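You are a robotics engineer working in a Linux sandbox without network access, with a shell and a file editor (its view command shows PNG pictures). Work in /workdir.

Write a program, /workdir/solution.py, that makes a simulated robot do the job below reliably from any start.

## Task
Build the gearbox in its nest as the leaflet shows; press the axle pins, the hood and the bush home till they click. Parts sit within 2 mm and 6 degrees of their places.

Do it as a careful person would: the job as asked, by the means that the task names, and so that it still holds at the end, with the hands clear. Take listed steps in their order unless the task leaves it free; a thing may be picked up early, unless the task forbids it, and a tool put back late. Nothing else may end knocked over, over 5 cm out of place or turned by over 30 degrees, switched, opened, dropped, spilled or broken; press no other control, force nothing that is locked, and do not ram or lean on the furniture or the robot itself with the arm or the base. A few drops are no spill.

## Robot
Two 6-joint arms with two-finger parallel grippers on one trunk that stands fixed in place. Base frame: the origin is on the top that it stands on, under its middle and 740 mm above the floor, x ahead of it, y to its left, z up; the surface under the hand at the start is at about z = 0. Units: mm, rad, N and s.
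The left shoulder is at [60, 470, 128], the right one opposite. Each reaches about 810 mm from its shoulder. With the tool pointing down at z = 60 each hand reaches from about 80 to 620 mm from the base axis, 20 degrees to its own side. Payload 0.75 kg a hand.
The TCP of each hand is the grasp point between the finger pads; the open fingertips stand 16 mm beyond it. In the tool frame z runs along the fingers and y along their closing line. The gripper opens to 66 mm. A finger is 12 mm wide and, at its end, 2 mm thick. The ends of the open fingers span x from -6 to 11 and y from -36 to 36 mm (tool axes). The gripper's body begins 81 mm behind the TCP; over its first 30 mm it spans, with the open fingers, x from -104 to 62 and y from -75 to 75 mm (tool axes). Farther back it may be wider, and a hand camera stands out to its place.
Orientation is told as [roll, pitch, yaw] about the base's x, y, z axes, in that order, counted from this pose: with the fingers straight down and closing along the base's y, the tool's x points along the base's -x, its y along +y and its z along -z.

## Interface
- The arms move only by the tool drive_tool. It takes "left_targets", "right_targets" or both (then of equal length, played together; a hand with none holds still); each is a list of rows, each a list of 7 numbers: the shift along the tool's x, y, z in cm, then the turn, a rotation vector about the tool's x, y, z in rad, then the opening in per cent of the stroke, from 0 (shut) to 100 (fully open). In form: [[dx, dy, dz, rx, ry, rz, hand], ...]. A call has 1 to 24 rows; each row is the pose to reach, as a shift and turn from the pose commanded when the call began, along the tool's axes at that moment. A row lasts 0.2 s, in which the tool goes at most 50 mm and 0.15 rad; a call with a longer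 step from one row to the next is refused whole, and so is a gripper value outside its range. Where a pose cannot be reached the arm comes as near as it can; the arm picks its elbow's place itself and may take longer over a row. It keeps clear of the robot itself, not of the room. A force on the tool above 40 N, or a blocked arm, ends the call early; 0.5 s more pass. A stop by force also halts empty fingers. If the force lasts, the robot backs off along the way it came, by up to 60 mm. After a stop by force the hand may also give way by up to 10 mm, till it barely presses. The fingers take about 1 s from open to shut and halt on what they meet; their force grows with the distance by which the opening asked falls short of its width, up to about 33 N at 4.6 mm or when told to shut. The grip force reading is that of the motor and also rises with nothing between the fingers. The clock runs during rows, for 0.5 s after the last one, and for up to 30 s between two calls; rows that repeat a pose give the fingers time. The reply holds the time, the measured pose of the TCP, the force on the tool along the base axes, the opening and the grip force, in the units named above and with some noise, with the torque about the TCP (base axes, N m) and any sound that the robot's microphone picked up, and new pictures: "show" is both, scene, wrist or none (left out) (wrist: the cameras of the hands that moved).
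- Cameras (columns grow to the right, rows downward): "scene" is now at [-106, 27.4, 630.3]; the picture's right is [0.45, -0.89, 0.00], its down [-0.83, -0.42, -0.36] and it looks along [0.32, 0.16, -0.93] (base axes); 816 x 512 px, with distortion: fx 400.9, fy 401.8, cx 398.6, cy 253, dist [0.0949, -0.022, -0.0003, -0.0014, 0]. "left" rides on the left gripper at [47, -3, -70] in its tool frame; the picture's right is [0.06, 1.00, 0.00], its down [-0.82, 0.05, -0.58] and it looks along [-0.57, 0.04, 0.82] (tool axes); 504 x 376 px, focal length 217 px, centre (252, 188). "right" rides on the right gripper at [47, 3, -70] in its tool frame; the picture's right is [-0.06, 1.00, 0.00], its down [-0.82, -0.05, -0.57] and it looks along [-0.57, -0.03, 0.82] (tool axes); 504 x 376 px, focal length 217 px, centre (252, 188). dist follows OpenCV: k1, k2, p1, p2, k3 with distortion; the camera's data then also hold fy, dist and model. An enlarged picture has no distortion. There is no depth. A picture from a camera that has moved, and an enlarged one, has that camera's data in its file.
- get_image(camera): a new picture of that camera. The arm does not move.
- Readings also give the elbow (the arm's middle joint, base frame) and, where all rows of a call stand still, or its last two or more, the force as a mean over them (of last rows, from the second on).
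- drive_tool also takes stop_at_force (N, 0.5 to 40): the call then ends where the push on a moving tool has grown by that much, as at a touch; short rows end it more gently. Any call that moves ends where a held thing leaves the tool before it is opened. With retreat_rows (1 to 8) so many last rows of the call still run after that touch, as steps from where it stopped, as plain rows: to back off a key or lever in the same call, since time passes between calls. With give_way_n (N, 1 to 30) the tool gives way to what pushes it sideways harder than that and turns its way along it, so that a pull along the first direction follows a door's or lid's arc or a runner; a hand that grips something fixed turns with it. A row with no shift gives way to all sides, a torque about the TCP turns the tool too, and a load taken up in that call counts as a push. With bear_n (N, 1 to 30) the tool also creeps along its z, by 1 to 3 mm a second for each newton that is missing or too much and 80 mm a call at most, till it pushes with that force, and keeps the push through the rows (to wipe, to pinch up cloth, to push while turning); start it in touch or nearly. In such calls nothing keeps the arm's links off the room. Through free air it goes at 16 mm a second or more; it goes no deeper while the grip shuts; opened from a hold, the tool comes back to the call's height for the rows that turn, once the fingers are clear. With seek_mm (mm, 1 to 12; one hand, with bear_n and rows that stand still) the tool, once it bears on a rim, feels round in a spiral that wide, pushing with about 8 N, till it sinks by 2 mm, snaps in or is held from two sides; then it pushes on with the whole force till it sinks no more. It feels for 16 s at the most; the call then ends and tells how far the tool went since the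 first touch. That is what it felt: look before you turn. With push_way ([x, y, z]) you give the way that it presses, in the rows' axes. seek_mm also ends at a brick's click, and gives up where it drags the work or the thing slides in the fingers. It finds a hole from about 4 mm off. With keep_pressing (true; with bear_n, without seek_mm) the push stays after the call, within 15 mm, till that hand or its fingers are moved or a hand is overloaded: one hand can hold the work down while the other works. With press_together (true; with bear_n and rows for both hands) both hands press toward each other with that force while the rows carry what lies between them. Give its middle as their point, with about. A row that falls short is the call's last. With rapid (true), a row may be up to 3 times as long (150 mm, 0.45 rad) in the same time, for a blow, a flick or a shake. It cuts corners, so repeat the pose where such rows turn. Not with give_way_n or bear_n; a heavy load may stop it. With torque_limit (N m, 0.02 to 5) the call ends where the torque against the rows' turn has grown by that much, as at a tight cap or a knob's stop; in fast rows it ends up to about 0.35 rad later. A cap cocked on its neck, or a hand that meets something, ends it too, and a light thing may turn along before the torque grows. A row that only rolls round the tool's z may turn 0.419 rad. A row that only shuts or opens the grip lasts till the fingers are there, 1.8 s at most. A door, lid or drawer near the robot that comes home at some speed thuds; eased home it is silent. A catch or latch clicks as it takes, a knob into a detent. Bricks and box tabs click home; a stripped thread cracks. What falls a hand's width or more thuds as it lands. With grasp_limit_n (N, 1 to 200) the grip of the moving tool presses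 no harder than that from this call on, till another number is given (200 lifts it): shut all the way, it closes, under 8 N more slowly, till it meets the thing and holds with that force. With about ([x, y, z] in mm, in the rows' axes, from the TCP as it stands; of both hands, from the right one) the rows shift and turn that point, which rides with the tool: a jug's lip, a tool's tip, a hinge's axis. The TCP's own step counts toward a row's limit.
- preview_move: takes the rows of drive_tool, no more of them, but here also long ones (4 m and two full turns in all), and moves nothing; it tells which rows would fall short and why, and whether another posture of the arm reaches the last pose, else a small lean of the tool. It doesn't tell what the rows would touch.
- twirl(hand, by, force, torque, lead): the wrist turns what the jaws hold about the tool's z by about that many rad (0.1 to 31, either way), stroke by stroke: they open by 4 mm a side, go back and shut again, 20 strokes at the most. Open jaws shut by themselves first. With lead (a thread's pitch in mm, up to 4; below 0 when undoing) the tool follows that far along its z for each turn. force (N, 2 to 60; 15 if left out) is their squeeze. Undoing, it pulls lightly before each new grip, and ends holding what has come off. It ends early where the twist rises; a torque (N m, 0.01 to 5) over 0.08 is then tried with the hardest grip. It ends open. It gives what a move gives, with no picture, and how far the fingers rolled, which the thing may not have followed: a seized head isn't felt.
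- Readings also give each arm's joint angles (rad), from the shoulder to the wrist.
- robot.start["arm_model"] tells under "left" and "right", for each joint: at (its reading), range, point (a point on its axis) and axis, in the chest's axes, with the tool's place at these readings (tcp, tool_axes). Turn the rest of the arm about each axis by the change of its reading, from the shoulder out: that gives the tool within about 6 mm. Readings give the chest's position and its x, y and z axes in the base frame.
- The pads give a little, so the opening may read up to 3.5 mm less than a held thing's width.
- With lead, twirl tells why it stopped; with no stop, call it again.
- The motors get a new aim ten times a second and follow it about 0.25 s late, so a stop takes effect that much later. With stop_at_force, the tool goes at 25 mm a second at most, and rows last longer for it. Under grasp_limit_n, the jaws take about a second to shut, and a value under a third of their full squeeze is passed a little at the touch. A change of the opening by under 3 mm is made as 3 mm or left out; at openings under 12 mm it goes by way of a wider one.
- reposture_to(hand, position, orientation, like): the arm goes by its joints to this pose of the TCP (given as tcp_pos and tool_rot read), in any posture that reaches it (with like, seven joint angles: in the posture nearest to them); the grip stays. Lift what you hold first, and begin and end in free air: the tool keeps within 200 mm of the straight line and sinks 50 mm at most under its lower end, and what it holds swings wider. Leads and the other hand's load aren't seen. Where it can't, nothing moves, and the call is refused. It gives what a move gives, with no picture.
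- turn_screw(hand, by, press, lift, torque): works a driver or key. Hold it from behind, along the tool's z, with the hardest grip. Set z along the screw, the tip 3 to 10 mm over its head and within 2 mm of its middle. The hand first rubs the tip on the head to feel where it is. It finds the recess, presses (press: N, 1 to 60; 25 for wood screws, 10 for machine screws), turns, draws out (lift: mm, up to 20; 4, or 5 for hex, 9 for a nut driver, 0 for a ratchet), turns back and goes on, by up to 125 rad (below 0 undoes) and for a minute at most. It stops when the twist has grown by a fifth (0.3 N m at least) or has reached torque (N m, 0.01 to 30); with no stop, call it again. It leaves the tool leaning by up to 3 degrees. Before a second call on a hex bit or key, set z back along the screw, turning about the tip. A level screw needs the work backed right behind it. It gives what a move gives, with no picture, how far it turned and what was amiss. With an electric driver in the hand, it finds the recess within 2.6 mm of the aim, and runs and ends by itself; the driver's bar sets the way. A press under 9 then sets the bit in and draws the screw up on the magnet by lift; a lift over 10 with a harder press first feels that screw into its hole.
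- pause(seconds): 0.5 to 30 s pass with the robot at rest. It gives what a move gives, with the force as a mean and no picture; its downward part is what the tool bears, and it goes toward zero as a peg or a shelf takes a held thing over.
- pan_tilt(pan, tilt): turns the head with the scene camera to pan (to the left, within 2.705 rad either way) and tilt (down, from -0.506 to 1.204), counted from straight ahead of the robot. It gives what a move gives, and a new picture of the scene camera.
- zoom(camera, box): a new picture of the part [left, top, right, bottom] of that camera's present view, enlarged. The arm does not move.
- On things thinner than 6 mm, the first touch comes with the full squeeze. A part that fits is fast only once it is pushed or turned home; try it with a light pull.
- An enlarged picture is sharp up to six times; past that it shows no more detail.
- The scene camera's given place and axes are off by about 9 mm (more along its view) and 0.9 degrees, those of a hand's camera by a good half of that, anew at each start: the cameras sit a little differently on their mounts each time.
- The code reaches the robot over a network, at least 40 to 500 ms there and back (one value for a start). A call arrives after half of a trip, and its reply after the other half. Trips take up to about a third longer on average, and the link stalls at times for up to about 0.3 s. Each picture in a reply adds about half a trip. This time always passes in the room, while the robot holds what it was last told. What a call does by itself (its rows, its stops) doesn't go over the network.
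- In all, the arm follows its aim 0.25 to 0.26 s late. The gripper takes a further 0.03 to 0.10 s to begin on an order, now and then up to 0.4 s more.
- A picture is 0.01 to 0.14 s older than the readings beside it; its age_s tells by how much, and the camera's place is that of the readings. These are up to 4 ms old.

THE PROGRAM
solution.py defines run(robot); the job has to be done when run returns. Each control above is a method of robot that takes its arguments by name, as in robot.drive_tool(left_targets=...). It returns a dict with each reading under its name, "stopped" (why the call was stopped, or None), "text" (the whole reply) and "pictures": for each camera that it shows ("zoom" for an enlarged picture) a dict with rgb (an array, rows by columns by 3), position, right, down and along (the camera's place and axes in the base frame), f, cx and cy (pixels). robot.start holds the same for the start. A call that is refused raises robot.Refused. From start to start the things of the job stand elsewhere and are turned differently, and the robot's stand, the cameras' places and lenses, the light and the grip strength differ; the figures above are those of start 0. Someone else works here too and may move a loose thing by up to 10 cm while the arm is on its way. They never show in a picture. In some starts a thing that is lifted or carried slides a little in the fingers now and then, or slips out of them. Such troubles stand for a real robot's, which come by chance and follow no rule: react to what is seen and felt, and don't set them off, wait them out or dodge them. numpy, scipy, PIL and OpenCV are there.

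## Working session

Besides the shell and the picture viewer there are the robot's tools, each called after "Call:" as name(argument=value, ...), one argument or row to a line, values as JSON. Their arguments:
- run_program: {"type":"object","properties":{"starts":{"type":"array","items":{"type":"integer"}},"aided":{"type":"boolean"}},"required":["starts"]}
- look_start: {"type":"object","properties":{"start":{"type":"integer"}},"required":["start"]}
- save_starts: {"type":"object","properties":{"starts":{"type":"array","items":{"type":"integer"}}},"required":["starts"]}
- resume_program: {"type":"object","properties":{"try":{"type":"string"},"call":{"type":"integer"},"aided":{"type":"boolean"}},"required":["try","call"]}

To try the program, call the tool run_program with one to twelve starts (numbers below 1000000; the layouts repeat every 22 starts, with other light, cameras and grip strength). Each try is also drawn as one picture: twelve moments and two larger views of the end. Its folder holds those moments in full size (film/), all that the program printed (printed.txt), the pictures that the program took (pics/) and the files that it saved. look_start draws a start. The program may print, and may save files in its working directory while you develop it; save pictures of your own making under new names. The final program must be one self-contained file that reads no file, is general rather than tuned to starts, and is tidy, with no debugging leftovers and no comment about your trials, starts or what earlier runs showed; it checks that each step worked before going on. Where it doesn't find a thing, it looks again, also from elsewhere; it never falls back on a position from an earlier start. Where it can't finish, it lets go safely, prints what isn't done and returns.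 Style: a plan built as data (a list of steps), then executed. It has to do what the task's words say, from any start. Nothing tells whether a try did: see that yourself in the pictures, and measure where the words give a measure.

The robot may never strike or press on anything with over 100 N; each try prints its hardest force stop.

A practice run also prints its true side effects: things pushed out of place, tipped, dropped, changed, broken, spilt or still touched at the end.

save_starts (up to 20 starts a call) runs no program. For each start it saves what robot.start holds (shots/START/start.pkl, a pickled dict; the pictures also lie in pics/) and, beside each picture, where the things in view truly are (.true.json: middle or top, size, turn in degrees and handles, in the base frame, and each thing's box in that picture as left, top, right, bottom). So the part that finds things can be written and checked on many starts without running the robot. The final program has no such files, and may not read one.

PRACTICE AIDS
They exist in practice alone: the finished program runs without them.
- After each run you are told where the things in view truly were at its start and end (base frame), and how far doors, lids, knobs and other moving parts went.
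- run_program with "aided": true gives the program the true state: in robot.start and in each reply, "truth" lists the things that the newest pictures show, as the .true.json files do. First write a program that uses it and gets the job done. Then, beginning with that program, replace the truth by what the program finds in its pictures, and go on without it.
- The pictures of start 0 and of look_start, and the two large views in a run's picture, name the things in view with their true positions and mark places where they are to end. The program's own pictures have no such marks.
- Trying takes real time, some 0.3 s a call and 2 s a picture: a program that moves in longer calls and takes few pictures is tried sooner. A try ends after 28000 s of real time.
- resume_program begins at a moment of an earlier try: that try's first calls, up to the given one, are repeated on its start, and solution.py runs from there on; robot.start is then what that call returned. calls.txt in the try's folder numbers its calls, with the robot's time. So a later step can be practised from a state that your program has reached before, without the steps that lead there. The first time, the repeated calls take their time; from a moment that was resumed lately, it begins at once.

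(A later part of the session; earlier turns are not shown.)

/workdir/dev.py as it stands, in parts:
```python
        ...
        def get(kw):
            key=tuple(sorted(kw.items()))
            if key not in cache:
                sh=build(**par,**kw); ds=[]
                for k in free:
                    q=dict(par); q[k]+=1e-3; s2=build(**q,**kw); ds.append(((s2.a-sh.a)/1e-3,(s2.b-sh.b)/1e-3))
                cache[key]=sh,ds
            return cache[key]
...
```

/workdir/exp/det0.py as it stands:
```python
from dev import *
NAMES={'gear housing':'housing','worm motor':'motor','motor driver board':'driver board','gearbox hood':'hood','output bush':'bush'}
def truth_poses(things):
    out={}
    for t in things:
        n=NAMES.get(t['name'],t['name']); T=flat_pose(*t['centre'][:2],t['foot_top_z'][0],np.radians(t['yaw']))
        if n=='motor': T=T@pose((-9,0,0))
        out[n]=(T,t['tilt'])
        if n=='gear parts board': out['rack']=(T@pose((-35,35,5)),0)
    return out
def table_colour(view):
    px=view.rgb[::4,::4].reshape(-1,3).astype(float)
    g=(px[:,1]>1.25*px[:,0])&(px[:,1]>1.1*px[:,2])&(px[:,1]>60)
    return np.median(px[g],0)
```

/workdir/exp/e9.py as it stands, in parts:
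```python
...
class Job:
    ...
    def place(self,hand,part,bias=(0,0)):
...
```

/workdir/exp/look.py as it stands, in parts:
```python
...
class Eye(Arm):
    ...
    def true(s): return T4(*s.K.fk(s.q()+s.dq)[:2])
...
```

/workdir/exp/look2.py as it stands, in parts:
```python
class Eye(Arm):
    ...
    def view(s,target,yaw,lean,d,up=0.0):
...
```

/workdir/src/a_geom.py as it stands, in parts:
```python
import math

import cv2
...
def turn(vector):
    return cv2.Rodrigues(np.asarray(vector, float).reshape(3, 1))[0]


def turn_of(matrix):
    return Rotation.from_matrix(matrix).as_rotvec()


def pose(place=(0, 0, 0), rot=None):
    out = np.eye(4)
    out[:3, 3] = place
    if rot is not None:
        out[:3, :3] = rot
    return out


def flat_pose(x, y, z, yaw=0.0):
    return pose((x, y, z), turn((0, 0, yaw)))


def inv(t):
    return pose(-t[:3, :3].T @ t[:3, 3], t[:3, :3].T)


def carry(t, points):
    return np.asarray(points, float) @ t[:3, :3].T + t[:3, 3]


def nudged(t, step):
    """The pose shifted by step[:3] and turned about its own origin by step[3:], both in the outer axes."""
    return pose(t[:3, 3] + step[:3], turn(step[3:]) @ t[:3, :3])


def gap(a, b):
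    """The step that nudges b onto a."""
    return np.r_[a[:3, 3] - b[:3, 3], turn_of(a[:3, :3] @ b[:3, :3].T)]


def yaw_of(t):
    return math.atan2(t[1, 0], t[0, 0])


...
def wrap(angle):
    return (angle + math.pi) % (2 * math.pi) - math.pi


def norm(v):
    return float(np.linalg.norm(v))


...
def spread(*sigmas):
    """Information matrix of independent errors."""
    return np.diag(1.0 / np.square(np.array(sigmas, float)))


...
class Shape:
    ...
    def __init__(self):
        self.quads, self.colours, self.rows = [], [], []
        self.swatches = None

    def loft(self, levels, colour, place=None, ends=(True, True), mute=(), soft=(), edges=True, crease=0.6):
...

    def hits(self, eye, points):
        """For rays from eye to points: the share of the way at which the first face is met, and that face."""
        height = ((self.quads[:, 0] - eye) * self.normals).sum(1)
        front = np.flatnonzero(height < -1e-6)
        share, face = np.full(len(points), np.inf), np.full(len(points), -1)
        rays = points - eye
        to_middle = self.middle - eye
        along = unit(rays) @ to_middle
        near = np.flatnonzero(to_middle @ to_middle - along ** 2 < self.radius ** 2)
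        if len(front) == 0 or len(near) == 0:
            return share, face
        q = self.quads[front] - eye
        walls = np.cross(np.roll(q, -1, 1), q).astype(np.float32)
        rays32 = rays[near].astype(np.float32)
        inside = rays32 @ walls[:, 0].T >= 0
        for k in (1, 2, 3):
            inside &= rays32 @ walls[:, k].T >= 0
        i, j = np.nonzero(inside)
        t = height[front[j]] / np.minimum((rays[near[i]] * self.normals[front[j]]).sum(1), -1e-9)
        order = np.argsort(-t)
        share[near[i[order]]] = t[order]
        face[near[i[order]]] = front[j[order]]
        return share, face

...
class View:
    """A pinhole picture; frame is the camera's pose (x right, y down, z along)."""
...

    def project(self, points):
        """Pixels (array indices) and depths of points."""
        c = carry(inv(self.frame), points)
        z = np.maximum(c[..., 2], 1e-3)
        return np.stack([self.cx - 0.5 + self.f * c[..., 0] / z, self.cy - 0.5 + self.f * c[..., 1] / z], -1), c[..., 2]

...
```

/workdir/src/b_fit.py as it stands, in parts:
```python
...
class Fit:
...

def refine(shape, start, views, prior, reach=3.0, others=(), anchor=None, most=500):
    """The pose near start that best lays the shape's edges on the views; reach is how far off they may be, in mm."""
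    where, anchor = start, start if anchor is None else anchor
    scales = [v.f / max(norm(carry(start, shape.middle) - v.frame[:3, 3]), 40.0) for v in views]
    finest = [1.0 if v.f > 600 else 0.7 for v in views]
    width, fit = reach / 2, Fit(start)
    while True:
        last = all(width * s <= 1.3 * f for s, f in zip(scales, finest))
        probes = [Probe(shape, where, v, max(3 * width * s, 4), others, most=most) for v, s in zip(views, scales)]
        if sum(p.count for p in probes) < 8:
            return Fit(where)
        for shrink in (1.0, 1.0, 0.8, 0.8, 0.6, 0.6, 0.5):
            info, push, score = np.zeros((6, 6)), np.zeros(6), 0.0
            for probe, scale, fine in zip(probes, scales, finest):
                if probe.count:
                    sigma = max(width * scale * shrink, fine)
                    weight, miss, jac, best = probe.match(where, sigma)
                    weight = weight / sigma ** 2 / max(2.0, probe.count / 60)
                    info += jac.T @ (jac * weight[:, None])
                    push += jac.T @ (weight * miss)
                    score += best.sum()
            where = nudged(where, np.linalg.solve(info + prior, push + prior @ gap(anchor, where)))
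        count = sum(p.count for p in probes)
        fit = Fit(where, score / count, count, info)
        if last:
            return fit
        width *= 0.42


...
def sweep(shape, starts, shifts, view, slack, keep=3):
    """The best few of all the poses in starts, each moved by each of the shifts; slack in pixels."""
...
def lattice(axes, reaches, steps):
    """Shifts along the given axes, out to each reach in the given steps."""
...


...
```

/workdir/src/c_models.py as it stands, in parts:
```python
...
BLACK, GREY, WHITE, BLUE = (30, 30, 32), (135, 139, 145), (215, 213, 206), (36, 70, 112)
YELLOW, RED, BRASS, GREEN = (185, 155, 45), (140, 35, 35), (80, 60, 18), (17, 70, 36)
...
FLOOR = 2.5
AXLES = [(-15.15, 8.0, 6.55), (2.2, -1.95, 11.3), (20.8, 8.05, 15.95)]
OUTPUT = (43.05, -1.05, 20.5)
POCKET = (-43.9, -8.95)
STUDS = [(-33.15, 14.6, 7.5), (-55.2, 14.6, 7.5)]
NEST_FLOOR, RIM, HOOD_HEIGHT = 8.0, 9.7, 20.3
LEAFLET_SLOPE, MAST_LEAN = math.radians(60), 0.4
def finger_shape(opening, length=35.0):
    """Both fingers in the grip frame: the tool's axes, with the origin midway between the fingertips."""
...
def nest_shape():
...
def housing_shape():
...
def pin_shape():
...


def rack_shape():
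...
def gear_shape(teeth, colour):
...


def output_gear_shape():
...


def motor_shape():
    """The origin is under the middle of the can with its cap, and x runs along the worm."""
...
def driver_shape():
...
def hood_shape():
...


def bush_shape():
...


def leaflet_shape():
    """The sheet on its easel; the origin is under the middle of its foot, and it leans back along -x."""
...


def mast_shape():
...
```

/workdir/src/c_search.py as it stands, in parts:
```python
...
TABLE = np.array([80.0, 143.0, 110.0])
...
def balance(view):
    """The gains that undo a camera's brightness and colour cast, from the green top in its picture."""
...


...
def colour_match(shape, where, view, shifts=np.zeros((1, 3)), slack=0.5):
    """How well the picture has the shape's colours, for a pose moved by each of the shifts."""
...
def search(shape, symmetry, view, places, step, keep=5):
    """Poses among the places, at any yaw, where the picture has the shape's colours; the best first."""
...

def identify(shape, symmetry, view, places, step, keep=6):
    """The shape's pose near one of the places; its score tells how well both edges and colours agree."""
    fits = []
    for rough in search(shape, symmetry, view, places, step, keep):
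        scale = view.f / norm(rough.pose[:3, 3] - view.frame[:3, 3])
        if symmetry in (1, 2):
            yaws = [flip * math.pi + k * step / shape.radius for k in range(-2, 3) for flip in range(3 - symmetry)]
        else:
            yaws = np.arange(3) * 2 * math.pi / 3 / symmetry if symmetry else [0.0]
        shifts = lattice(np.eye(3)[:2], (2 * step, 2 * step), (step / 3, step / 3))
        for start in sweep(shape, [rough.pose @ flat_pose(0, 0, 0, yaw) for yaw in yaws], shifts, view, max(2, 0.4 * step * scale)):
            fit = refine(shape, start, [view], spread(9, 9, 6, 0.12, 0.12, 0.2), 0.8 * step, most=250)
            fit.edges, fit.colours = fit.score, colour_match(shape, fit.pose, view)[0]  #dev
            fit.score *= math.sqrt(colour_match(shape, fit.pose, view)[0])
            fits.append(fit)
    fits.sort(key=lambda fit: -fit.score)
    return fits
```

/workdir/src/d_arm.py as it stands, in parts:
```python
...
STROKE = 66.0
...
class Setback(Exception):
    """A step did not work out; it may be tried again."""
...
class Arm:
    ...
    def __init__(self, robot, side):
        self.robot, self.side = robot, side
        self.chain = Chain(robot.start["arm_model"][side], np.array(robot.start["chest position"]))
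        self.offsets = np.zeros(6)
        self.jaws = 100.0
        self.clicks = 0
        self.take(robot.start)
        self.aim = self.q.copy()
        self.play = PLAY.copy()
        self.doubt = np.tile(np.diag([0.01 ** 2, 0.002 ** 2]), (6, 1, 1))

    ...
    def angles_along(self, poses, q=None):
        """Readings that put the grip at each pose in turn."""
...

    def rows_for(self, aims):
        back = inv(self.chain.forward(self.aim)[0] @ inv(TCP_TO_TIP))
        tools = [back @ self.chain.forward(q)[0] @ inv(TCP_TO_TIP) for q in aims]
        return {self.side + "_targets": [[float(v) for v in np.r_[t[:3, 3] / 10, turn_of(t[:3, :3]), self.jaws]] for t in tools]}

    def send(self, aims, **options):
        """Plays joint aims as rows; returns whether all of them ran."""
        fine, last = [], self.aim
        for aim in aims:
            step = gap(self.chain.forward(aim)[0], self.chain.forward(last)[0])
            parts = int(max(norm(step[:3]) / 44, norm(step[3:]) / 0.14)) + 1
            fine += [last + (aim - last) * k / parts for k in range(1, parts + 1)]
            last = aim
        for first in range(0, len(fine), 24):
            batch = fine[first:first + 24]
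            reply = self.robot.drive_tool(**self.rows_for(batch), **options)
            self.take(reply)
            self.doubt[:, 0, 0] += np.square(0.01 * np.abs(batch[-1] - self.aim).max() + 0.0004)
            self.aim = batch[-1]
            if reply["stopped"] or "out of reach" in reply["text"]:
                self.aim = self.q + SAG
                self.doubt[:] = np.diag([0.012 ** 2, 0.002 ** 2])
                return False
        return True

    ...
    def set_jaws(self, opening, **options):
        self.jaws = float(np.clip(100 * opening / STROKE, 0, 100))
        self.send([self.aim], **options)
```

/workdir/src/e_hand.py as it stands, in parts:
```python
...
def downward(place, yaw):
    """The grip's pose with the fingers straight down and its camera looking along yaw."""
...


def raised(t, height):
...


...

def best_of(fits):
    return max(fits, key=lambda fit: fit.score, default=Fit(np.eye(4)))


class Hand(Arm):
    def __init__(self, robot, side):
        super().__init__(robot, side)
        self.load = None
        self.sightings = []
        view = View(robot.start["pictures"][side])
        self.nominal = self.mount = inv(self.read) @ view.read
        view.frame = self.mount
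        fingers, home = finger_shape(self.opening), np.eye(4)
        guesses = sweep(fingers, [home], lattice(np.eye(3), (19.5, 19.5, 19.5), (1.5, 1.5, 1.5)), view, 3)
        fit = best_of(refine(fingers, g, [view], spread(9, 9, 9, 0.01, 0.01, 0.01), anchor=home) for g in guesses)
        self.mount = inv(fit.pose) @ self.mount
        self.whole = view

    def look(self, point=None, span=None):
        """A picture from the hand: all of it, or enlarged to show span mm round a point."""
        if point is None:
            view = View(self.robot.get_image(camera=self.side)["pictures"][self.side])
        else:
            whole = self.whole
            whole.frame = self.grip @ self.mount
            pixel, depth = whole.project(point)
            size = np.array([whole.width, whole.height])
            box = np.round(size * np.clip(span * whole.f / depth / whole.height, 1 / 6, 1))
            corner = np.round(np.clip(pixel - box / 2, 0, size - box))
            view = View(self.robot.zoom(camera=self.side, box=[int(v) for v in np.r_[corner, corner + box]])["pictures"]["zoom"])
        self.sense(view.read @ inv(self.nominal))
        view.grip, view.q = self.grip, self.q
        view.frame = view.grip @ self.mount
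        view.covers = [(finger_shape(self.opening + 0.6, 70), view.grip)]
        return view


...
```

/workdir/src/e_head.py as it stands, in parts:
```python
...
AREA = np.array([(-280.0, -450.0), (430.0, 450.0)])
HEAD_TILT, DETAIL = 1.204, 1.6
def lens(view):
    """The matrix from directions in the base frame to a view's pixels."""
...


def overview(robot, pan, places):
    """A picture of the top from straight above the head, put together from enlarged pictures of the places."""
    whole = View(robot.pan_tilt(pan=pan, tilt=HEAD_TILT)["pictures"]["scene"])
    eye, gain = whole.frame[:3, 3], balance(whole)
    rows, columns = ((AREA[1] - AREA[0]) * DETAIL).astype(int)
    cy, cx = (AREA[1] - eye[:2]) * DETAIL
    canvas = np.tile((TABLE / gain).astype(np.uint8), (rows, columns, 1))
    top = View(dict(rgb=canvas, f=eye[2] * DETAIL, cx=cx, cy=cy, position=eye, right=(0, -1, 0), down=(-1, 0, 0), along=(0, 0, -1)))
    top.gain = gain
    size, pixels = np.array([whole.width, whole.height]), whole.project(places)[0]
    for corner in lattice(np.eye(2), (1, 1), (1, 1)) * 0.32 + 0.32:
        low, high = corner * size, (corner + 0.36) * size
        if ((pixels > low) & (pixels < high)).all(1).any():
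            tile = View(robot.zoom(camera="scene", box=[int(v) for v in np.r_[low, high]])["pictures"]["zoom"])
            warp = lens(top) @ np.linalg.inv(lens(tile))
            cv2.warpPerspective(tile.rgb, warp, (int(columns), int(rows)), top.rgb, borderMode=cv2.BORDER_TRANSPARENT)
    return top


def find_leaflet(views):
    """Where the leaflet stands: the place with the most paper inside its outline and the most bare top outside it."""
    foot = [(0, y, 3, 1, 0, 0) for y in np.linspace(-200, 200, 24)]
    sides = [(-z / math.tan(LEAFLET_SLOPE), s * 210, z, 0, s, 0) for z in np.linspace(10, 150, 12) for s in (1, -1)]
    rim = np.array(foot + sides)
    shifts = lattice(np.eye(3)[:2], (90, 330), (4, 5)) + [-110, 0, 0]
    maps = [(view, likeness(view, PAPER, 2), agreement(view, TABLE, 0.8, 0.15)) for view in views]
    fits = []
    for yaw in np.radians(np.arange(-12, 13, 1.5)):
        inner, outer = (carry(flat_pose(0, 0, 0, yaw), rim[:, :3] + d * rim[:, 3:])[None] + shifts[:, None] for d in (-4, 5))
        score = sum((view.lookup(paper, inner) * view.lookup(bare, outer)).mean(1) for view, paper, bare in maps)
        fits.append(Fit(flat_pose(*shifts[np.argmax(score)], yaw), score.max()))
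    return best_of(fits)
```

```bash
cd /workdir && python3 - <<'E'
s=open('src/a_geom.py').read()
s=s.replace("        self.swatches = None\n","        self.swatches = self._cloud = None\n")
s=s.replace('''    def hits(self, eye, points):''','''    def cloud(self):
        """Points about 2 mm apart on all faces but the undersides."""
        if self._cloud is None:
            patches = []
            for a, b, c, d in self.quads[self.normals[:, 2] > -0.5]:
                u = np.linspace(0, 1, int(max(norm(b - a), norm(c - d)) / 2) + 2)[:, None, None]
                v = np.linspace(0, 1, int(max(norm(d - a), norm(c - b)) / 2) + 2)[None, :, None]
                patches.append(((a + u * (b - a)) * (1 - v) + (d + u * (c - d)) * v).reshape(-1, 3))
            points = np.concatenate(patches)
            self._cloud = points[np.unique(np.round(points), axis=0, return_index=True)[1]]
        return self._cloud

    def hits(self, eye, points):''')
s=s.replace('''    def project(self, points):''','''    def around(self, point, span):
        """The part of the picture that shows span mm round a point."""
        pixel, depth = self.project(point)
        half = span / 2 * self.f / depth
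        size = np.array([self.width, self.height])
        low = np.clip(pixel - half, 0, size - 16).astype(int)
        high = np.clip(pixel + half, low + 16, size).astype(int)
        part = copy.copy(self)
        part.rgb, part.memo = np.ascontiguousarray(self.rgb[low[1]:high[1], low[0]:high[0]]), {}
        (part.cx, part.cy), (part.width, part.height) = (self.cx, self.cy) - low, high - low
        return part

    def project(self, points):''')
s=s.replace("import math\n","import copy\nimport math\n",1)
open('src/a_geom.py','w').write(s)

s=open('src/c_search.py').read()
a=s.index('def identify')
s=s[:a]+'''def phases(symmetry, count):
    """Turns that try out the places of a gear's teeth."""
    return np.arange(count) * 2 * math.pi / count / symmetry if symmetry > 2 else np.zeros(1)


def judged(shape, fit, view):
    """The fit with a score for both edges and colours."""
    out = Fit(fit.pose, fit.score * math.sqrt(colour_match(shape, fit.pose, view)[0]), fit.count)
    out.edges = fit.score  #dev
    return out


def identify(shape, symmetry, view, places, keep=6):
    """The likeliest pose of the shape among the places, which lie no farther apart than its search step."""
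    fits, step = [], search_step(shape)
    for rough in search(shape, symmetry, view, places, step, keep):
        near = view.around(carry(rough.pose, shape.middle), 2 * shape.radius + 8 * step)
        scale = view.f / norm(rough.pose[:3, 3] - view.frame[:3, 3])
        if symmetry in (1, 2):
            yaws = [flip * math.pi + k * step / shape.radius for k in range(-2, 3) for flip in range(3 - symmetry)]
        else:
            yaws = phases(symmetry, 3)
        starts = [rough.pose @ flat_pose(0, 0, 0, yaw) for yaw in yaws]
        shifts = lattice(np.eye(3)[:2], (2 * step, 2 * step), (step / 3, step / 3))
        for start in sweep(shape, starts, shifts, near, max(2, 0.4 * step * scale)) + starts * (symmetry > 2):
            fits.append(judged(shape, refine(shape, start, [near], spread(9, 9, 6, 0.1, 0.1, 0.2), 0.8 * step, most=250), near))
    view.memo.clear()
    return best_of(fits)


def search_step(shape):
    return max(2.0, shape.radius / 12)
'''
open('src/c_search.py','w').write(s)

s=open('src/e_hand.py').read()
a=s.index('def best_of'); b=s.index('class Hand')
best=s[a:b]; s=s[:a]+s[b:]
s=s.replace("        self.whole = view\n","        self.whole, self.gain = view, balance(view)\n")
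s=s.replace("        view.grip, view.q = self.grip, self.q\n","        self.gain = balance(view) if self.gain is None else self.gain\n        view.grip, view.q, view.gain = self.grip, self.q, self.gain\n")
s=s.replace("view.covers = [(finger_shape(self.opening + 0.6, 70), view.grip)]","view.covers = [(finger_shape(self.opening + 0.6, 70), view.grip), (MAST, np.eye(4))]")
s=s.replace("        self.load = None\n","        self.sign = 1 if side == \"left\" else -1\n        self.base = np.array([60.0, 470.0 * self.sign])\n        self.load = self.held = None\n")
open('src/e_hand.py','w').write(s)
s=open('src/b_fit.py').read()
s=s.replace("def refine(",best+"def refine(")
open('src/b_fit.py','w').write(s)
s=open('src/c_models.py').read()
s+='''

NEST, RACK, LEAFLET, MAST = nest_shape(), rack_shape(), leaflet_shape(), mast_shape()
'''
open('src/c_models.py','w').write(s)

s=open('src/e_head.py').read()
a=s.index('def overview'); b=s.index('def find_leaflet')
s=s[:a]+'''def table_places(step, z):
    places = lattice(np.eye(3)[:2], (AREA[1] - AREA[0]) / 2 - 25, (step, step))
    return places + [*AREA.mean(0), z]


class Head:
    def __init__(self, robot):
        self.robot = robot
        self.slants = {}
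        self.covers = [(MAST, np.eye(4))]

    def overview(self, pan):
        """A picture of the top as if taken straight down, put together from enlarged pictures."""
        whole = View(self.robot.pan_tilt(pan=pan, tilt=HEAD_TILT)["pictures"]["scene"])
        eye, gain = whole.frame[:3, 3], balance(whole)
        rows, columns = (int(n) for n in (AREA[1] - AREA[0]) * DETAIL)
        cy, cx = (AREA[1] - eye[:2]) * DETAIL
        canvas = np.tile((TABLE / gain).astype(np.uint8), (rows, columns, 1))
        top = View(dict(rgb=canvas, f=eye[2] * DETAIL, cx=cx, cy=cy, position=eye, right=(0, -1, 0), down=(-1, 0, 0), along=(0, 0, -1)))
        size, pixels = np.array([whole.width, whole.height]), whole.project(table_places(30, 0))[0]
        for corner in lattice(np.eye(2), (1, 1), (1, 1)) * 0.32 + 0.32:
            low, high = corner * size, (corner + 0.36) * size
            if ((pixels > low) & (pixels < high)).all(1).sum() > 3:
                tile = View(self.robot.zoom(camera="scene", box=[int(v) for v in np.r_[low, high]])["pictures"]["zoom"])
                warp = lens(top) @ np.linalg.inv(lens(tile))
                cv2.warpPerspective(tile.rgb, warp, (columns, rows), top.rgb, borderMode=cv2.BORDER_TRANSPARENT)
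        top.pan, top.camera, top.gain, top.covers = pan, whole.frame, gain, self.covers
        if self.slants:
            top.frame = top.camera @ self.slants[min(self.slants, key=lambda p: abs(p - pan))] @ inv(top.camera) @ top.read
        note_view(top)  #dev
        return top

    def align(self, view, seen, true):
        """Learns how the camera sits on its mount from a level thing whose true pose is known."""
        fix = flat_pose(*true[:3, 3], yaw_of(true)) @ inv(flat_pose(*seen[:3, 3], yaw_of(seen)))
        self.slants[view.pan] = inv(view.camera) @ fix @ view.camera
        view.frame = fix @ view.read


'''+s[b:]
open('src/e_head.py','w').write(s)
E
cat > src/g_room.py <<'E'


# ---------------------------------------------------------------- room to move

CRUISE = 58.0


def box_points(xs, ys, zs, counts):
    return np.stack(np.meshgrid(*(np.linspace(*ends, n) for ends, n in zip((xs, ys, zs), counts))), -1).reshape(-1, 3)


GRIPPER = np.vstack([
    box_points((-33, 28), (-75, 75), (-115, -97), (3, 7, 2)),
    box_points((30, 59), (-12, 12), (-112, -95), (2, 2, 2)),
    box_points((-106, -60), (-24, 24), (-160, -125), (2, 3, 2)),
    box_points((-25, 25), (-30, 30), (-215, -140), (2, 2, 3)),
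])


def finger_points(opening, heights, across):
    return np.array([(x, side * (opening / 2 + min(1.6 + 0.46 * h, 24)), -h) for h in heights for side in (1, -1)
                     for x in np.linspace(-min(5 + 0.343 * h, 28), min(5 + 0.25 * h, 26), across)])


def placed(poses, points):
    """The points carried by each of the poses."""
    poses = np.asarray(poses)
    return points @ poses[:, :3, :3].transpose(0, 2, 1) + poses[:, None, :3, 3]


def from_column(points, centre, radius, height):
    out, up = np.linalg.norm(points[..., :2] - centre, axis=-1) - radius, points[..., 2] - height
    return np.hypot(np.maximum(out, 0), np.maximum(up, 0)) + np.minimum(np.maximum(out, up), 0)


def facing(grip):
    """The way that a hand's camera looks over the top."""
    return math.atan2(-grip[0, 1], grip[1, 1])


def bearing(hand, place):
    return math.atan2(place[1] - hand.base[1], place[0] - hand.base[0])


def twist(hand, grip):
    """How far the hand is turned from facing away from its shoulder."""
    return wrap(facing(grip) - bearing(hand, grip[:3, 3]))


def between(hand, start, goal, place, share):
    """A grip at a place, with so much of the turn from start to goal done the way that the wrist allows."""
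    leans = [downward((0, 0, 0), facing(t))[:3, :3].T @ t[:3, :3] for t in (start, goal)]
    yaw = bearing(hand, place) + twist(hand, start) * (1 - share) + twist(hand, goal) * share
    return downward(place, yaw) @ pose(rot=leans[0] @ turn(share * turn_of(leans[0].T @ leans[1])))


class Room:
    """The large things that a hand must keep clear of."""

    def __init__(self):
        self.leaflet = None

    def distance(self, points):
        x, y, z = np.moveaxis(points, -1, 0)
        gaps = [from_column(points, 0, 51, 52), from_column(points, 0, 33, 102), x + 330]
        gaps.append(np.hypot(x + MAST_LEAN * np.maximum(z - 100, 0), y) * 0.95 - 20)
        for base in ((60, 470), (60, -470)):
            gaps += [from_column(points, base, 112, 88), from_column(points, base, 45, 260)]
        if self.leaflet is not None:
            x, y, z = np.moveaxis(carry(inv(self.leaflet), points), -1, 0)
            gaps.append(np.max([x * math.sin(LEAFLET_SLOPE) + z * math.cos(LEAFLET_SLOPE), np.abs(y) - 210, z - 265], 0) - 6)
        return np.min(gaps, 0)

    def clearance(self, grips, opening, load=np.zeros((0, 3))):
        """For each pose of the grip, the least distance of the hand and its load from the room."""
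        body = placed(grips, GRIPPER)
        rest = placed(grips, np.vstack([finger_points(opening, range(0, 81, 16), 3), load]))
        return np.min([self.distance(body).min(1), body[..., 2].min(1) - 32, self.distance(rest).min(1)], 0)

    def route(self, hand, start, goal, opening, load):
        """Poses from start to goal, by the shortest way round the room's things."""
        ends = self.clearance([start, goal], opening, load)
        a, b = start[:3, 3], goal[:3, 3]
        corners = [np.r_[x, y * hand.sign, (a[2] + b[2]) / 2] for x in range(-60, 300, 50) for y in range(-40, 320, 50)]
        ways = [((a + b) / 2, 0.5)] + [(corner, share) for corner in corners for share in (0.5, 0.0, 1.0)]
        ways.sort(key=lambda way: round(norm(way[0] - a) + norm(way[0] - b) + 40 * abs(way[1] - 0.5)))
        swing = abs(twist(hand, goal) - twist(hand, start))
        best, least = None, np.inf
        for via, share in ways:
            path = []
            for p, q, s, t in ((a, via, 0.0, share), (via, b, share, 1.0)):
                count = int(max(norm(q - p) / 30, swing * (t - s) / 0.15)) + 1
                path += [between(hand, start, goal, p + (q - p) * k / count, s + (t - s) * k / count) for k in range(1, count + 1)]
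            wanted = np.minimum(20, np.min([end - 1 + 0.08 * np.linalg.norm(np.array(path)[:, :3, 3] - p, axis=1) for end, p in zip(ends, (a, b))], 0))
            clear = self.clearance(path, opening, load)
            short = (wanted - clear).max()
            if short <= 0:
                return path
            if short < least and clear.min() > min(3, ends.min() - 1):
                best, least = path, short
        if best is None:
            raise Setback("the %s hand has no clear way there" % hand.side)
        return best
E
cat > src/f_parts.py <<'E'


# ---------------------------------------------------------------- the parts and their seats


class Part:
    """A part, how it is held and where it goes; poses of seats are in the housing's frame.

    hold is the height of the fingertips on the part and width the opening that it gives. symmetry is how many
    turns of the part look alike (0 for a plain round one), and entry how high above its seat it can first touch.
    """

    def __init__(self, name, shape, seat, hold, width, symmetry, entry, click=False, rest=3.0, lean=0.63):
        self.name, self.shape, self.seat, self.hold, self.width = name, shape, pose(seat), hold, width
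        self.symmetry, self.entry, self.click, self.rest, self.lean = symmetry, entry, click, rest, lean
        self.round = symmetry not in (1, 2)
        self.pin = name.startswith("pin")
        self.long = shape.radius > 50
        self.opening = min(STROKE, width + 13)
        self.span = min(90, 2 * shape.radius + 22)
        self.pose = None
        self.seated = False

    def turns(self):
        """The turns about its axis that leave the part as it is."""
        count = 24 if self.round else self.symmetry
        return [flat_pose(0, 0, 0, 2 * math.pi * k / count) for k in range(count)]

    def holds(self):
        """Poses of the grip on the part, each with how awkward it is."""
        out = []
        for shift in (0, -7, 7, -25, 25, -42, 42) if self.long else (0,):
            height = max(self.hold, 4.8) if abs(shift) > 7 else self.hold
            for pitch in np.arange(-3, 4) * 0.21:
                for yaw in (0, math.pi) if self.symmetry == 1 else (0,):
                    if abs(pitch) <= self.lean + 0.01:
                        grip = downward((shift, 0, height + 4.5 * abs(math.sin(pitch))), yaw) @ pose(rot=turn((0, pitch, 0)))
                        out.append((grip, 1.5 * abs(pitch / self.lean) + abs(shift) / 15 + 1.5 * (abs(shift) > 7)))
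        return out

    def outline(self):
        """Points that bound the part."""
        return box_points(*zip(self.shape.low, self.shape.high), (7 if self.long else 2, 3, 2))


def make_parts():
    parts = [
        Part("housing", housing_shape(), (0, 0, 0), 2.5, 57.8, 1, 5.9),
        Part("motor", motor_shape(), (*POCKET, FLOOR), 7.5, 20.0, 1, 5.6),
        Part("driver board", driver_shape(), np.mean(STUDS, 0), 5.0, 12.1, 2, 5.1),
        Part("output gear", output_gear_shape(), OUTPUT, 9.0, 14.0, 36, 8.4),
        Part("hood", hood_shape(), (0, 0, RIM), 8.0, 58.0, 1, 14.8, click=True),
        Part("bush", bush_shape(), (*OUTPUT[:2], RIM + HOOD_HEIGHT - 2.5), 4.5, 25.0, 0, 13.1, click=True, lean=0.42),
    ]
    gears = [("white gear", 26, WHITE), ("yellow gear", 28, YELLOW), ("red gear", 30, RED)]
    for k, ((x, y, z), (name, teeth, colour)) in enumerate(zip(AXLES, gears)):
        parts.append(Part("pin %d" % (k + 1), pin_shape(), (x, y, FLOOR), 15.5, 4.0, 0, z - FLOOR, click=True, lean=0.42))
        parts.append(Part(name, gear_shape(teeth, colour), (x, y, z), 4.8, 13.0, teeth, FLOOR + 24 - z, rest=13.0, lean=0.42))
    return {part.name: part for part in parts}
E
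cat > src/h_grasp.py <<'E'


# ---------------------------------------------------------------- choosing how to take a part


class Grasp:
    """pick is the grip's pose in the part's frame as it lies, and hold the one that the shut jaws will give."""

    def __init__(self, hand, hold, pick, seat, cost):
        self.hand, self.hold, self.pick, self.seat, self.cost = hand, hold, pick, seat, cost


def cruising(grip, load=np.zeros((0, 3))):
    """The grip raised till it and its load pass over everything on the top."""
    return raised(grip, max(0.0, CRUISE - min([grip[2, 3], *carry(grip, load)[:, 2]])))


class Planner:
    def __init__(self, robot, hands, room):
        self.robot, self.hands, self.room = robot, hands, room

    def strain(self, hand, grips, opening, load, clutter):
        """How awkward each pose of the grip is; infinite where there is no room for it."""
        grips = np.array(grips)
        lifted = grips + [[0, 0, 0, 0], [0, 0, 0, 0], [0, 0, 0, 1], [0, 0, 0, 0]] * np.array([0, 25, 55])[:, None, None, None]
        clear = np.min([self.room.clearance(g, opening, load if k else load[:0]) for k, g in enumerate(lifted)], 0)
        tips = placed(grips, np.vstack([finger_points(o, (0, 2, 4, 7, 10, 14, 18, 23), 6) for o in (opening, opening - 4)]))
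        near = np.minimum(clutter.query(tips, distance_upper_bound=4)[0], tips[..., 2] + 1).min(1)
        reach = np.linalg.norm(placed(grips, np.array([[0, 0, -200.0]]))[:, 0, :2] - hand.base, axis=1)
        twists = np.abs([twist(hand, grip) for grip in grips])
        cost = np.square(np.maximum(20 - clear, 0) / 5) + 1.5 * np.square(np.maximum(3.5 - near, 0))
        cost += np.square(np.arccos(-np.maximum(grips[:, 2, 2], -1)) / 0.4) + 0.3 * twists ** 2 + (twists / 2.6) ** 8
        cost += np.square(np.maximum(reach - 500, 0) / 50)
        return np.where((clear > 2) & (reach < 615) & (twists < 2.95), cost, np.inf)

    def reaches(self, hand, grip, opening):
        """Whether the arm gets to a pose and a little way round it."""
        try:
            way = self.room.route(hand, cruising(hand.grip), cruising(grip), opening, np.zeros((0, 3)))
            way += [nudged(grip, np.r_[x, y, 0, 0, 0, 0.02 * x]) for x, y in ((0, 0), (3, 0), (0, 3), (-3, 0), (0, -3))]
            path = hand.angles_along(way)
            path = path[:-6:len(path) // 18 + 1] + path[-6:]
            return "fall short" not in self.robot.preview_move(**hand.rows_for(path, opening))["text"]
        except (Setback, self.robot.Refused):
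            return False

    def choose(self, part, around, seat=None, around_seat=None, hands=None):
        """The easiest grasp of a part among the clutter around it; with a seat, one that also serves to put it there."""
        options, turns = [], part.turns()
        rolls = [pose(rot=turn((roll, 0, 0))) for roll in ((0,) if part.round or part.long else (0, -0.17, 0.17, -0.3, 0.3))]
        for hand in hands or self.hands:
            for hold, cost in part.holds():
                load = carry(inv(hold), part.outline())
                picks = [(t @ hold, t @ hold @ roll) for t in turns for roll in rolls]
                taking = self.strain(hand, [part.pose @ pick for _, pick in picks], part.opening, load, around)
                taking += np.tile([(norm(turn_of(roll[:3, :3])) / 0.13) ** 2 for roll in rolls], len(turns))
                putting = np.zeros(1)
                if seat is not None and np.isfinite(taking).any():
                    putting = self.strain(hand, [seat @ t @ hold for t in turns], part.width + 5, load, around_seat)
                for i in np.argsort(taking)[:3]:
                    for j in np.argsort(putting)[:3]:
                        goal = None if seat is None else seat @ turns[j] @ hold
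                        options.append(Grasp(hand, *picks[i], goal, cost + taking[i] + putting[j]))
        verdicts = {}
        for grasp in sorted(options, key=lambda option: option.cost)[:30]:
            ends = [(part.pose @ grasp.pick, part.opening)] + [(grasp.seat, part.width + 5)] * (seat is not None)
            for grip, opening in ends if np.isfinite(grasp.cost) else []:
                key = (grasp.hand.side, grip.round(2).tobytes())
                if key not in verdicts:
                    verdicts[key] = self.reaches(grasp.hand, grip, opening)
                if not verdicts[key]:
                    break
            else:
                return grasp if np.isfinite(grasp.cost) else None
        return None
E
python3 - <<'E'
s=open('/workdir/src/d_arm.py').read()
s=s.replace("    def rows_for(self, aims):\n","    def rows_for(self, aims, opening):\n")
s=s.replace("turn_of(t[:3, :3]), self.jaws]] for t in tools]}","turn_of(t[:3, :3]), 100 * min(opening / STROKE, 1)]] for t in tools]}")
s=s.replace("self.rows_for(batch)","self.rows_for(batch, self.jaws)")
s=s.replace("self.jaws = 100.0","self.jaws = STROKE")
s=s.replace("        self.jaws = float(np.clip(100 * opening / STROKE, 0, 100))\n","        self.jaws = opening\n")
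open('/workdir/src/d_arm.py','w').write(s)
E
cat > exp/plan0.py <<'E'
from det0 import *
NESTS={0:(80,-30),7:(80,-30),14:(80,-30),21:(80,-30),2:(80,70),6:(80,70),5:(130,-30)}
LEAF={0:(-90,-105),1:(-78,-55),2:(-70,-15),3:(-74,-155),4:(-74,-115),5:(-70,-95),6:(-78,-55),7:(-122,-205),8:(-82,-160),9:(-66,-165),10:(-82,-70)}
class Fake:
    Refused=KeyError
    def __init__(s,st): s.start=st
    def preview_move(s,**k): return dict(text='ok')
def desc(g,part):
    if g is None: return 'NONE'
    h=g.hand; G=part.pose@g.pick; p=np.degrees(np.arcsin(np.clip(g.hold[2,0],-1,1)))
    return f"{h.side[0]} c{g.cost:.1f} p{p:.0f} s{g.hold[0,3]:.0f} r{np.degrees(norm(gap(g.pick,g.hold)[3:])):.0f} tw{np.degrees(twist(h,G)):.0f}"+(f"/{np.degrees(twist(h,g.seat)):.0f}" if g.seat is not None else '')
if __name__=='__main__':
  robot=Fake(pickle.load(open('shots/0/start.pkl','rb'))); hands=[Hand(robot,'right'),Hand(robot,'left')]
  for h in hands: h.q=h.angles_along([downward((300,h.sign*300,200),-h.sign*.6)])[0]; h.aim=h.q
  for s in map(int,sys.argv[1:]):
    d=glob.glob(f'runs/021_start{44+s}/truth.json')
    TP=truth_poses(json.load(open(d[0])).values() if d else json.load(open(f'shots/{s}/pics/000_scene.true.json'))['things'])
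    room=Room(); room.leaflet=flat_pose(*LEAF.get(s,(-70,-100)),0); pl=Planner(robot,hands,room); parts=make_parts()
    nest=flat_pose(*NESTS.get(s,(130,20)),0,np.pi/2); H=raised(nest,8); out=[]; t0=time.time()
    for n,p in parts.items(): p.pose=TP['rack'][0]@pose((35*int(n[-1])-70,0,0)) if p.pin else TP[n][0] if n in TP else None
    for n in ['housing','pin 1','pin 2','pin 3','motor','driver board','white gear','yellow gear','red gear','output gear','hood','bush']:
        p=parts[n]
        if p.pose is not None:
            tree=cKDTree(np.vstack([carry(nest,NEST.cloud()),carry(TP['rack'][0],RACK.cloud())]+[carry(o.pose,o.shape.cloud()) for o in parts.values() if o is not p and o.pose is not None and (o.seated or norm(gap(o.pose,H)[:2])>80)]))
            g=pl.choose(p,tree,H@p.seat,tree); t=desc(g,p)
            if g is None or g.cost>12: t+=' ALT '+desc(pl.choose(p,tree),p)
            if g is None or g.cost>5: out.append(n[:6]+' '+t)
        p.pose=H@p.seat; p.seated=True
    print(s,round(time.time()-t0),' | '.join(out),flush=True)
E
(./r exp/plan0.py 0 1 2 3 4 5 6 7 8 9 10 > /tmp/a.txt 2>&1 & ./r exp/plan0.py 11 12 13 14 15 16 17 18 19 20 21 > /tmp/b.txt 2>&1; wait); cat /tmp/a.txt /tmp/b.txt
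```

```text
0 4 housin NONE ALT r c0.6 p0 s0 r0 tw80 | motor r c15.1 p-12 s0 r0 tw-158/4 ALT r c0.0 p0 s0 r0 tw22 | driver r c9.2 p0 s0 r0 tw-29/1 | red ge l c10.6 p12 s0 r0 tw5/74 | hood NONE ALT l c0.1 p0 s0 r0 tw-39
1 3 motor r c16.9 p24 s0 r0 tw-38/10 ALT r c4.7 p24 s0 r0 tw-38 | driver r c15.6 p0 s0 r10 tw-94/7 ALT r c6.5 p0 s0 r10 tw-94 | hood NONE ALT l c0.0 p0 s0 r0 tw2
2 4 housin NONE ALT r c0.6 p0 s0 r0 tw-83 | motor r c17.3 p24 s0 r0 tw-14/3 ALT r c0.0 p0 s0 r0 tw-14 | driver l c24.7 p-36 s0 r0 tw-47/-1 ALT r c0.5 p0 s0 r0 tw-44 | hood NONE ALT l c9.0 p0 s0 r0 tw12 | bush l c8.5 p-24 s0 r0 tw-24/-3
3 3 motor r c11.7 p-12 s0 r0 tw-71/10 | driver r c11.5 p12 s0 r0 tw-28/7
4 3 motor r c13.3 p12 s0 r0 tw-127/10 ALT l c0.0 p0 s0 r0 tw16 | driver r c9.3 p0 s0 r0 tw35/7
5 3 motor r c11.6 p-12 s0 r0 tw-61/11 | driver r c12.2 p12 s0 r0 tw8/8 ALT r c1.2 p12 s0 r0 tw8 | output r c9.8 p-12 s0 r0 tw-52/-7
6 3 housin NONE ALT r c0.2 p0 s0 r0 tw52 | motor r c34.1 p24 s0 r17 tw-56/3 ALT r c16.7 p36 s0 r10 tw-58 | driver r c38.1 p24 s0 r17 tw167/1 ALT r c0.9 p-12 s0 r0 tw-6 | hood NONE ALT l c0.1 p0 s0 r0 tw27
7 3 housin NONE ALT r c0.6 p0 s0 r0 tw79 | motor NONE ALT r c2.1 p-24 s0 r0 tw-2 | driver r c9.4 p0 s0 r0 tw-59/1 | red ge l c10.6 p12 s0 r0 tw4/74 | output l c15.1 p12 s0 r0 tw4/102 ALT l c11.4 p12 s0 r0 tw4 | hood NONE ALT l c0.2 p0 s0 r0 tw-48
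8 3 housin r c20.3 p-36 s0 r0 tw102/8 ALT r c6.6 p12 s-42 r0 tw-65 | motor r c11.4 p-12 s0 r0 tw-35/10 | driver l c16.3 p-36 s0 r10 tw15/-6 ALT l c5.4 p-24 s0 r10 tw17 | hood NONE ALT l c0.0 p0 s0 r0 tw5
9 3 motor NONE ALT NONE | driver l c16.0 p-24 s0 r0 tw-104/-6 ALT l c3.3 p24 s0 r0 tw76
10 3 motor r c11.5 p-12 s0 r0 tw57/10 | driver r c22.3 p0 s0 r0 tw41/7 ALT r c13.2 p0 s0 r0 tw41
11 3 motor l c10.6 p-12 s0 r0 tw-60/-9 | driver r c11.1 p0 s0 r0 tw-70/7 | bush r c5.0 p12 s0 r0 tw-7/98
12 3 motor r c15.9 p-12 s0 r0 tw164/10 ALT r c0.0 p0 s0 r0 tw-16 | driver l c21.7 p0 s0 r0 tw57/-6 ALT l c12.5 p0 s0 r0 tw57 | output l c14.7 p0 s0 r0 tw32/5 ALT l c14.4 p24 s0 r0 tw62
13 3 housin NONE ALT r c0.0 p0 s0 r0 tw-7 | motor r c13.3 p-12 s0 r0 tw133/10 ALT r c0.2 p0 s0 r0 tw-47 | driver r c9.2 p0 s0 r0 tw-8/7
14 3 housin NONE ALT r c0.0 p0 s0 r0 tw-17 | motor r c11.7 p-12 s0 r0 tw16/4 | driver r c9.7 p0 s0 r0 tw-80/1 | red ge l c10.6 p12 s0 r0 tw-7/74 | hood NONE ALT r c0.4 p0 s0 r0 tw-64
15 3 motor r c12.5 p-12 s0 r0 tw-113/10 ALT r c0.4 p0 s0 r0 tw67 | driver r c9.9 p0 s0 r0 tw90/7
16 3 motor r c12.1 p-12 s0 r0 tw-95/10 ALT r c0.7 p0 s0 r0 tw85 | driver l c22.8 p0 s0 r0 tw66/-6 ALT l c13.6 p0 s0 r0 tw66
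17 3 motor r c11.3 p-12 s0 r0 tw23/10 | driver r c9.8 p0 s0 r0 tw-83/7
18 2 motor l c10.3 p-12 s0 r0 tw23/-9 | driver r c18.0 p-36 s0 r0 tw-22/7 ALT r c5.9 p-36 s0 r0 tw-22
19 2 motor r c11.3 p-12 s0 r0 tw-30/10 | driver r c9.9 p0 s0 r0 tw87/7
20 3 motor r c11.4 p-12 s0 r0 tw-47/10 | driver r c9.7 p0 s0 r0 tw-74/7
21 3 housin NONE ALT r c0.3 p0 s0 r0 tw55 | motor r c12.5 p-12 s0 r0 tw112/4 ALT r c0.4 p0 s0 r0 tw-68 | driver r c9.5 p0 s0 r0 tw69/1 | red ge l c10.6 p12 s0 r0 tw0/74 | hood NONE ALT l c0.0 p0 s0 r0 tw6
```

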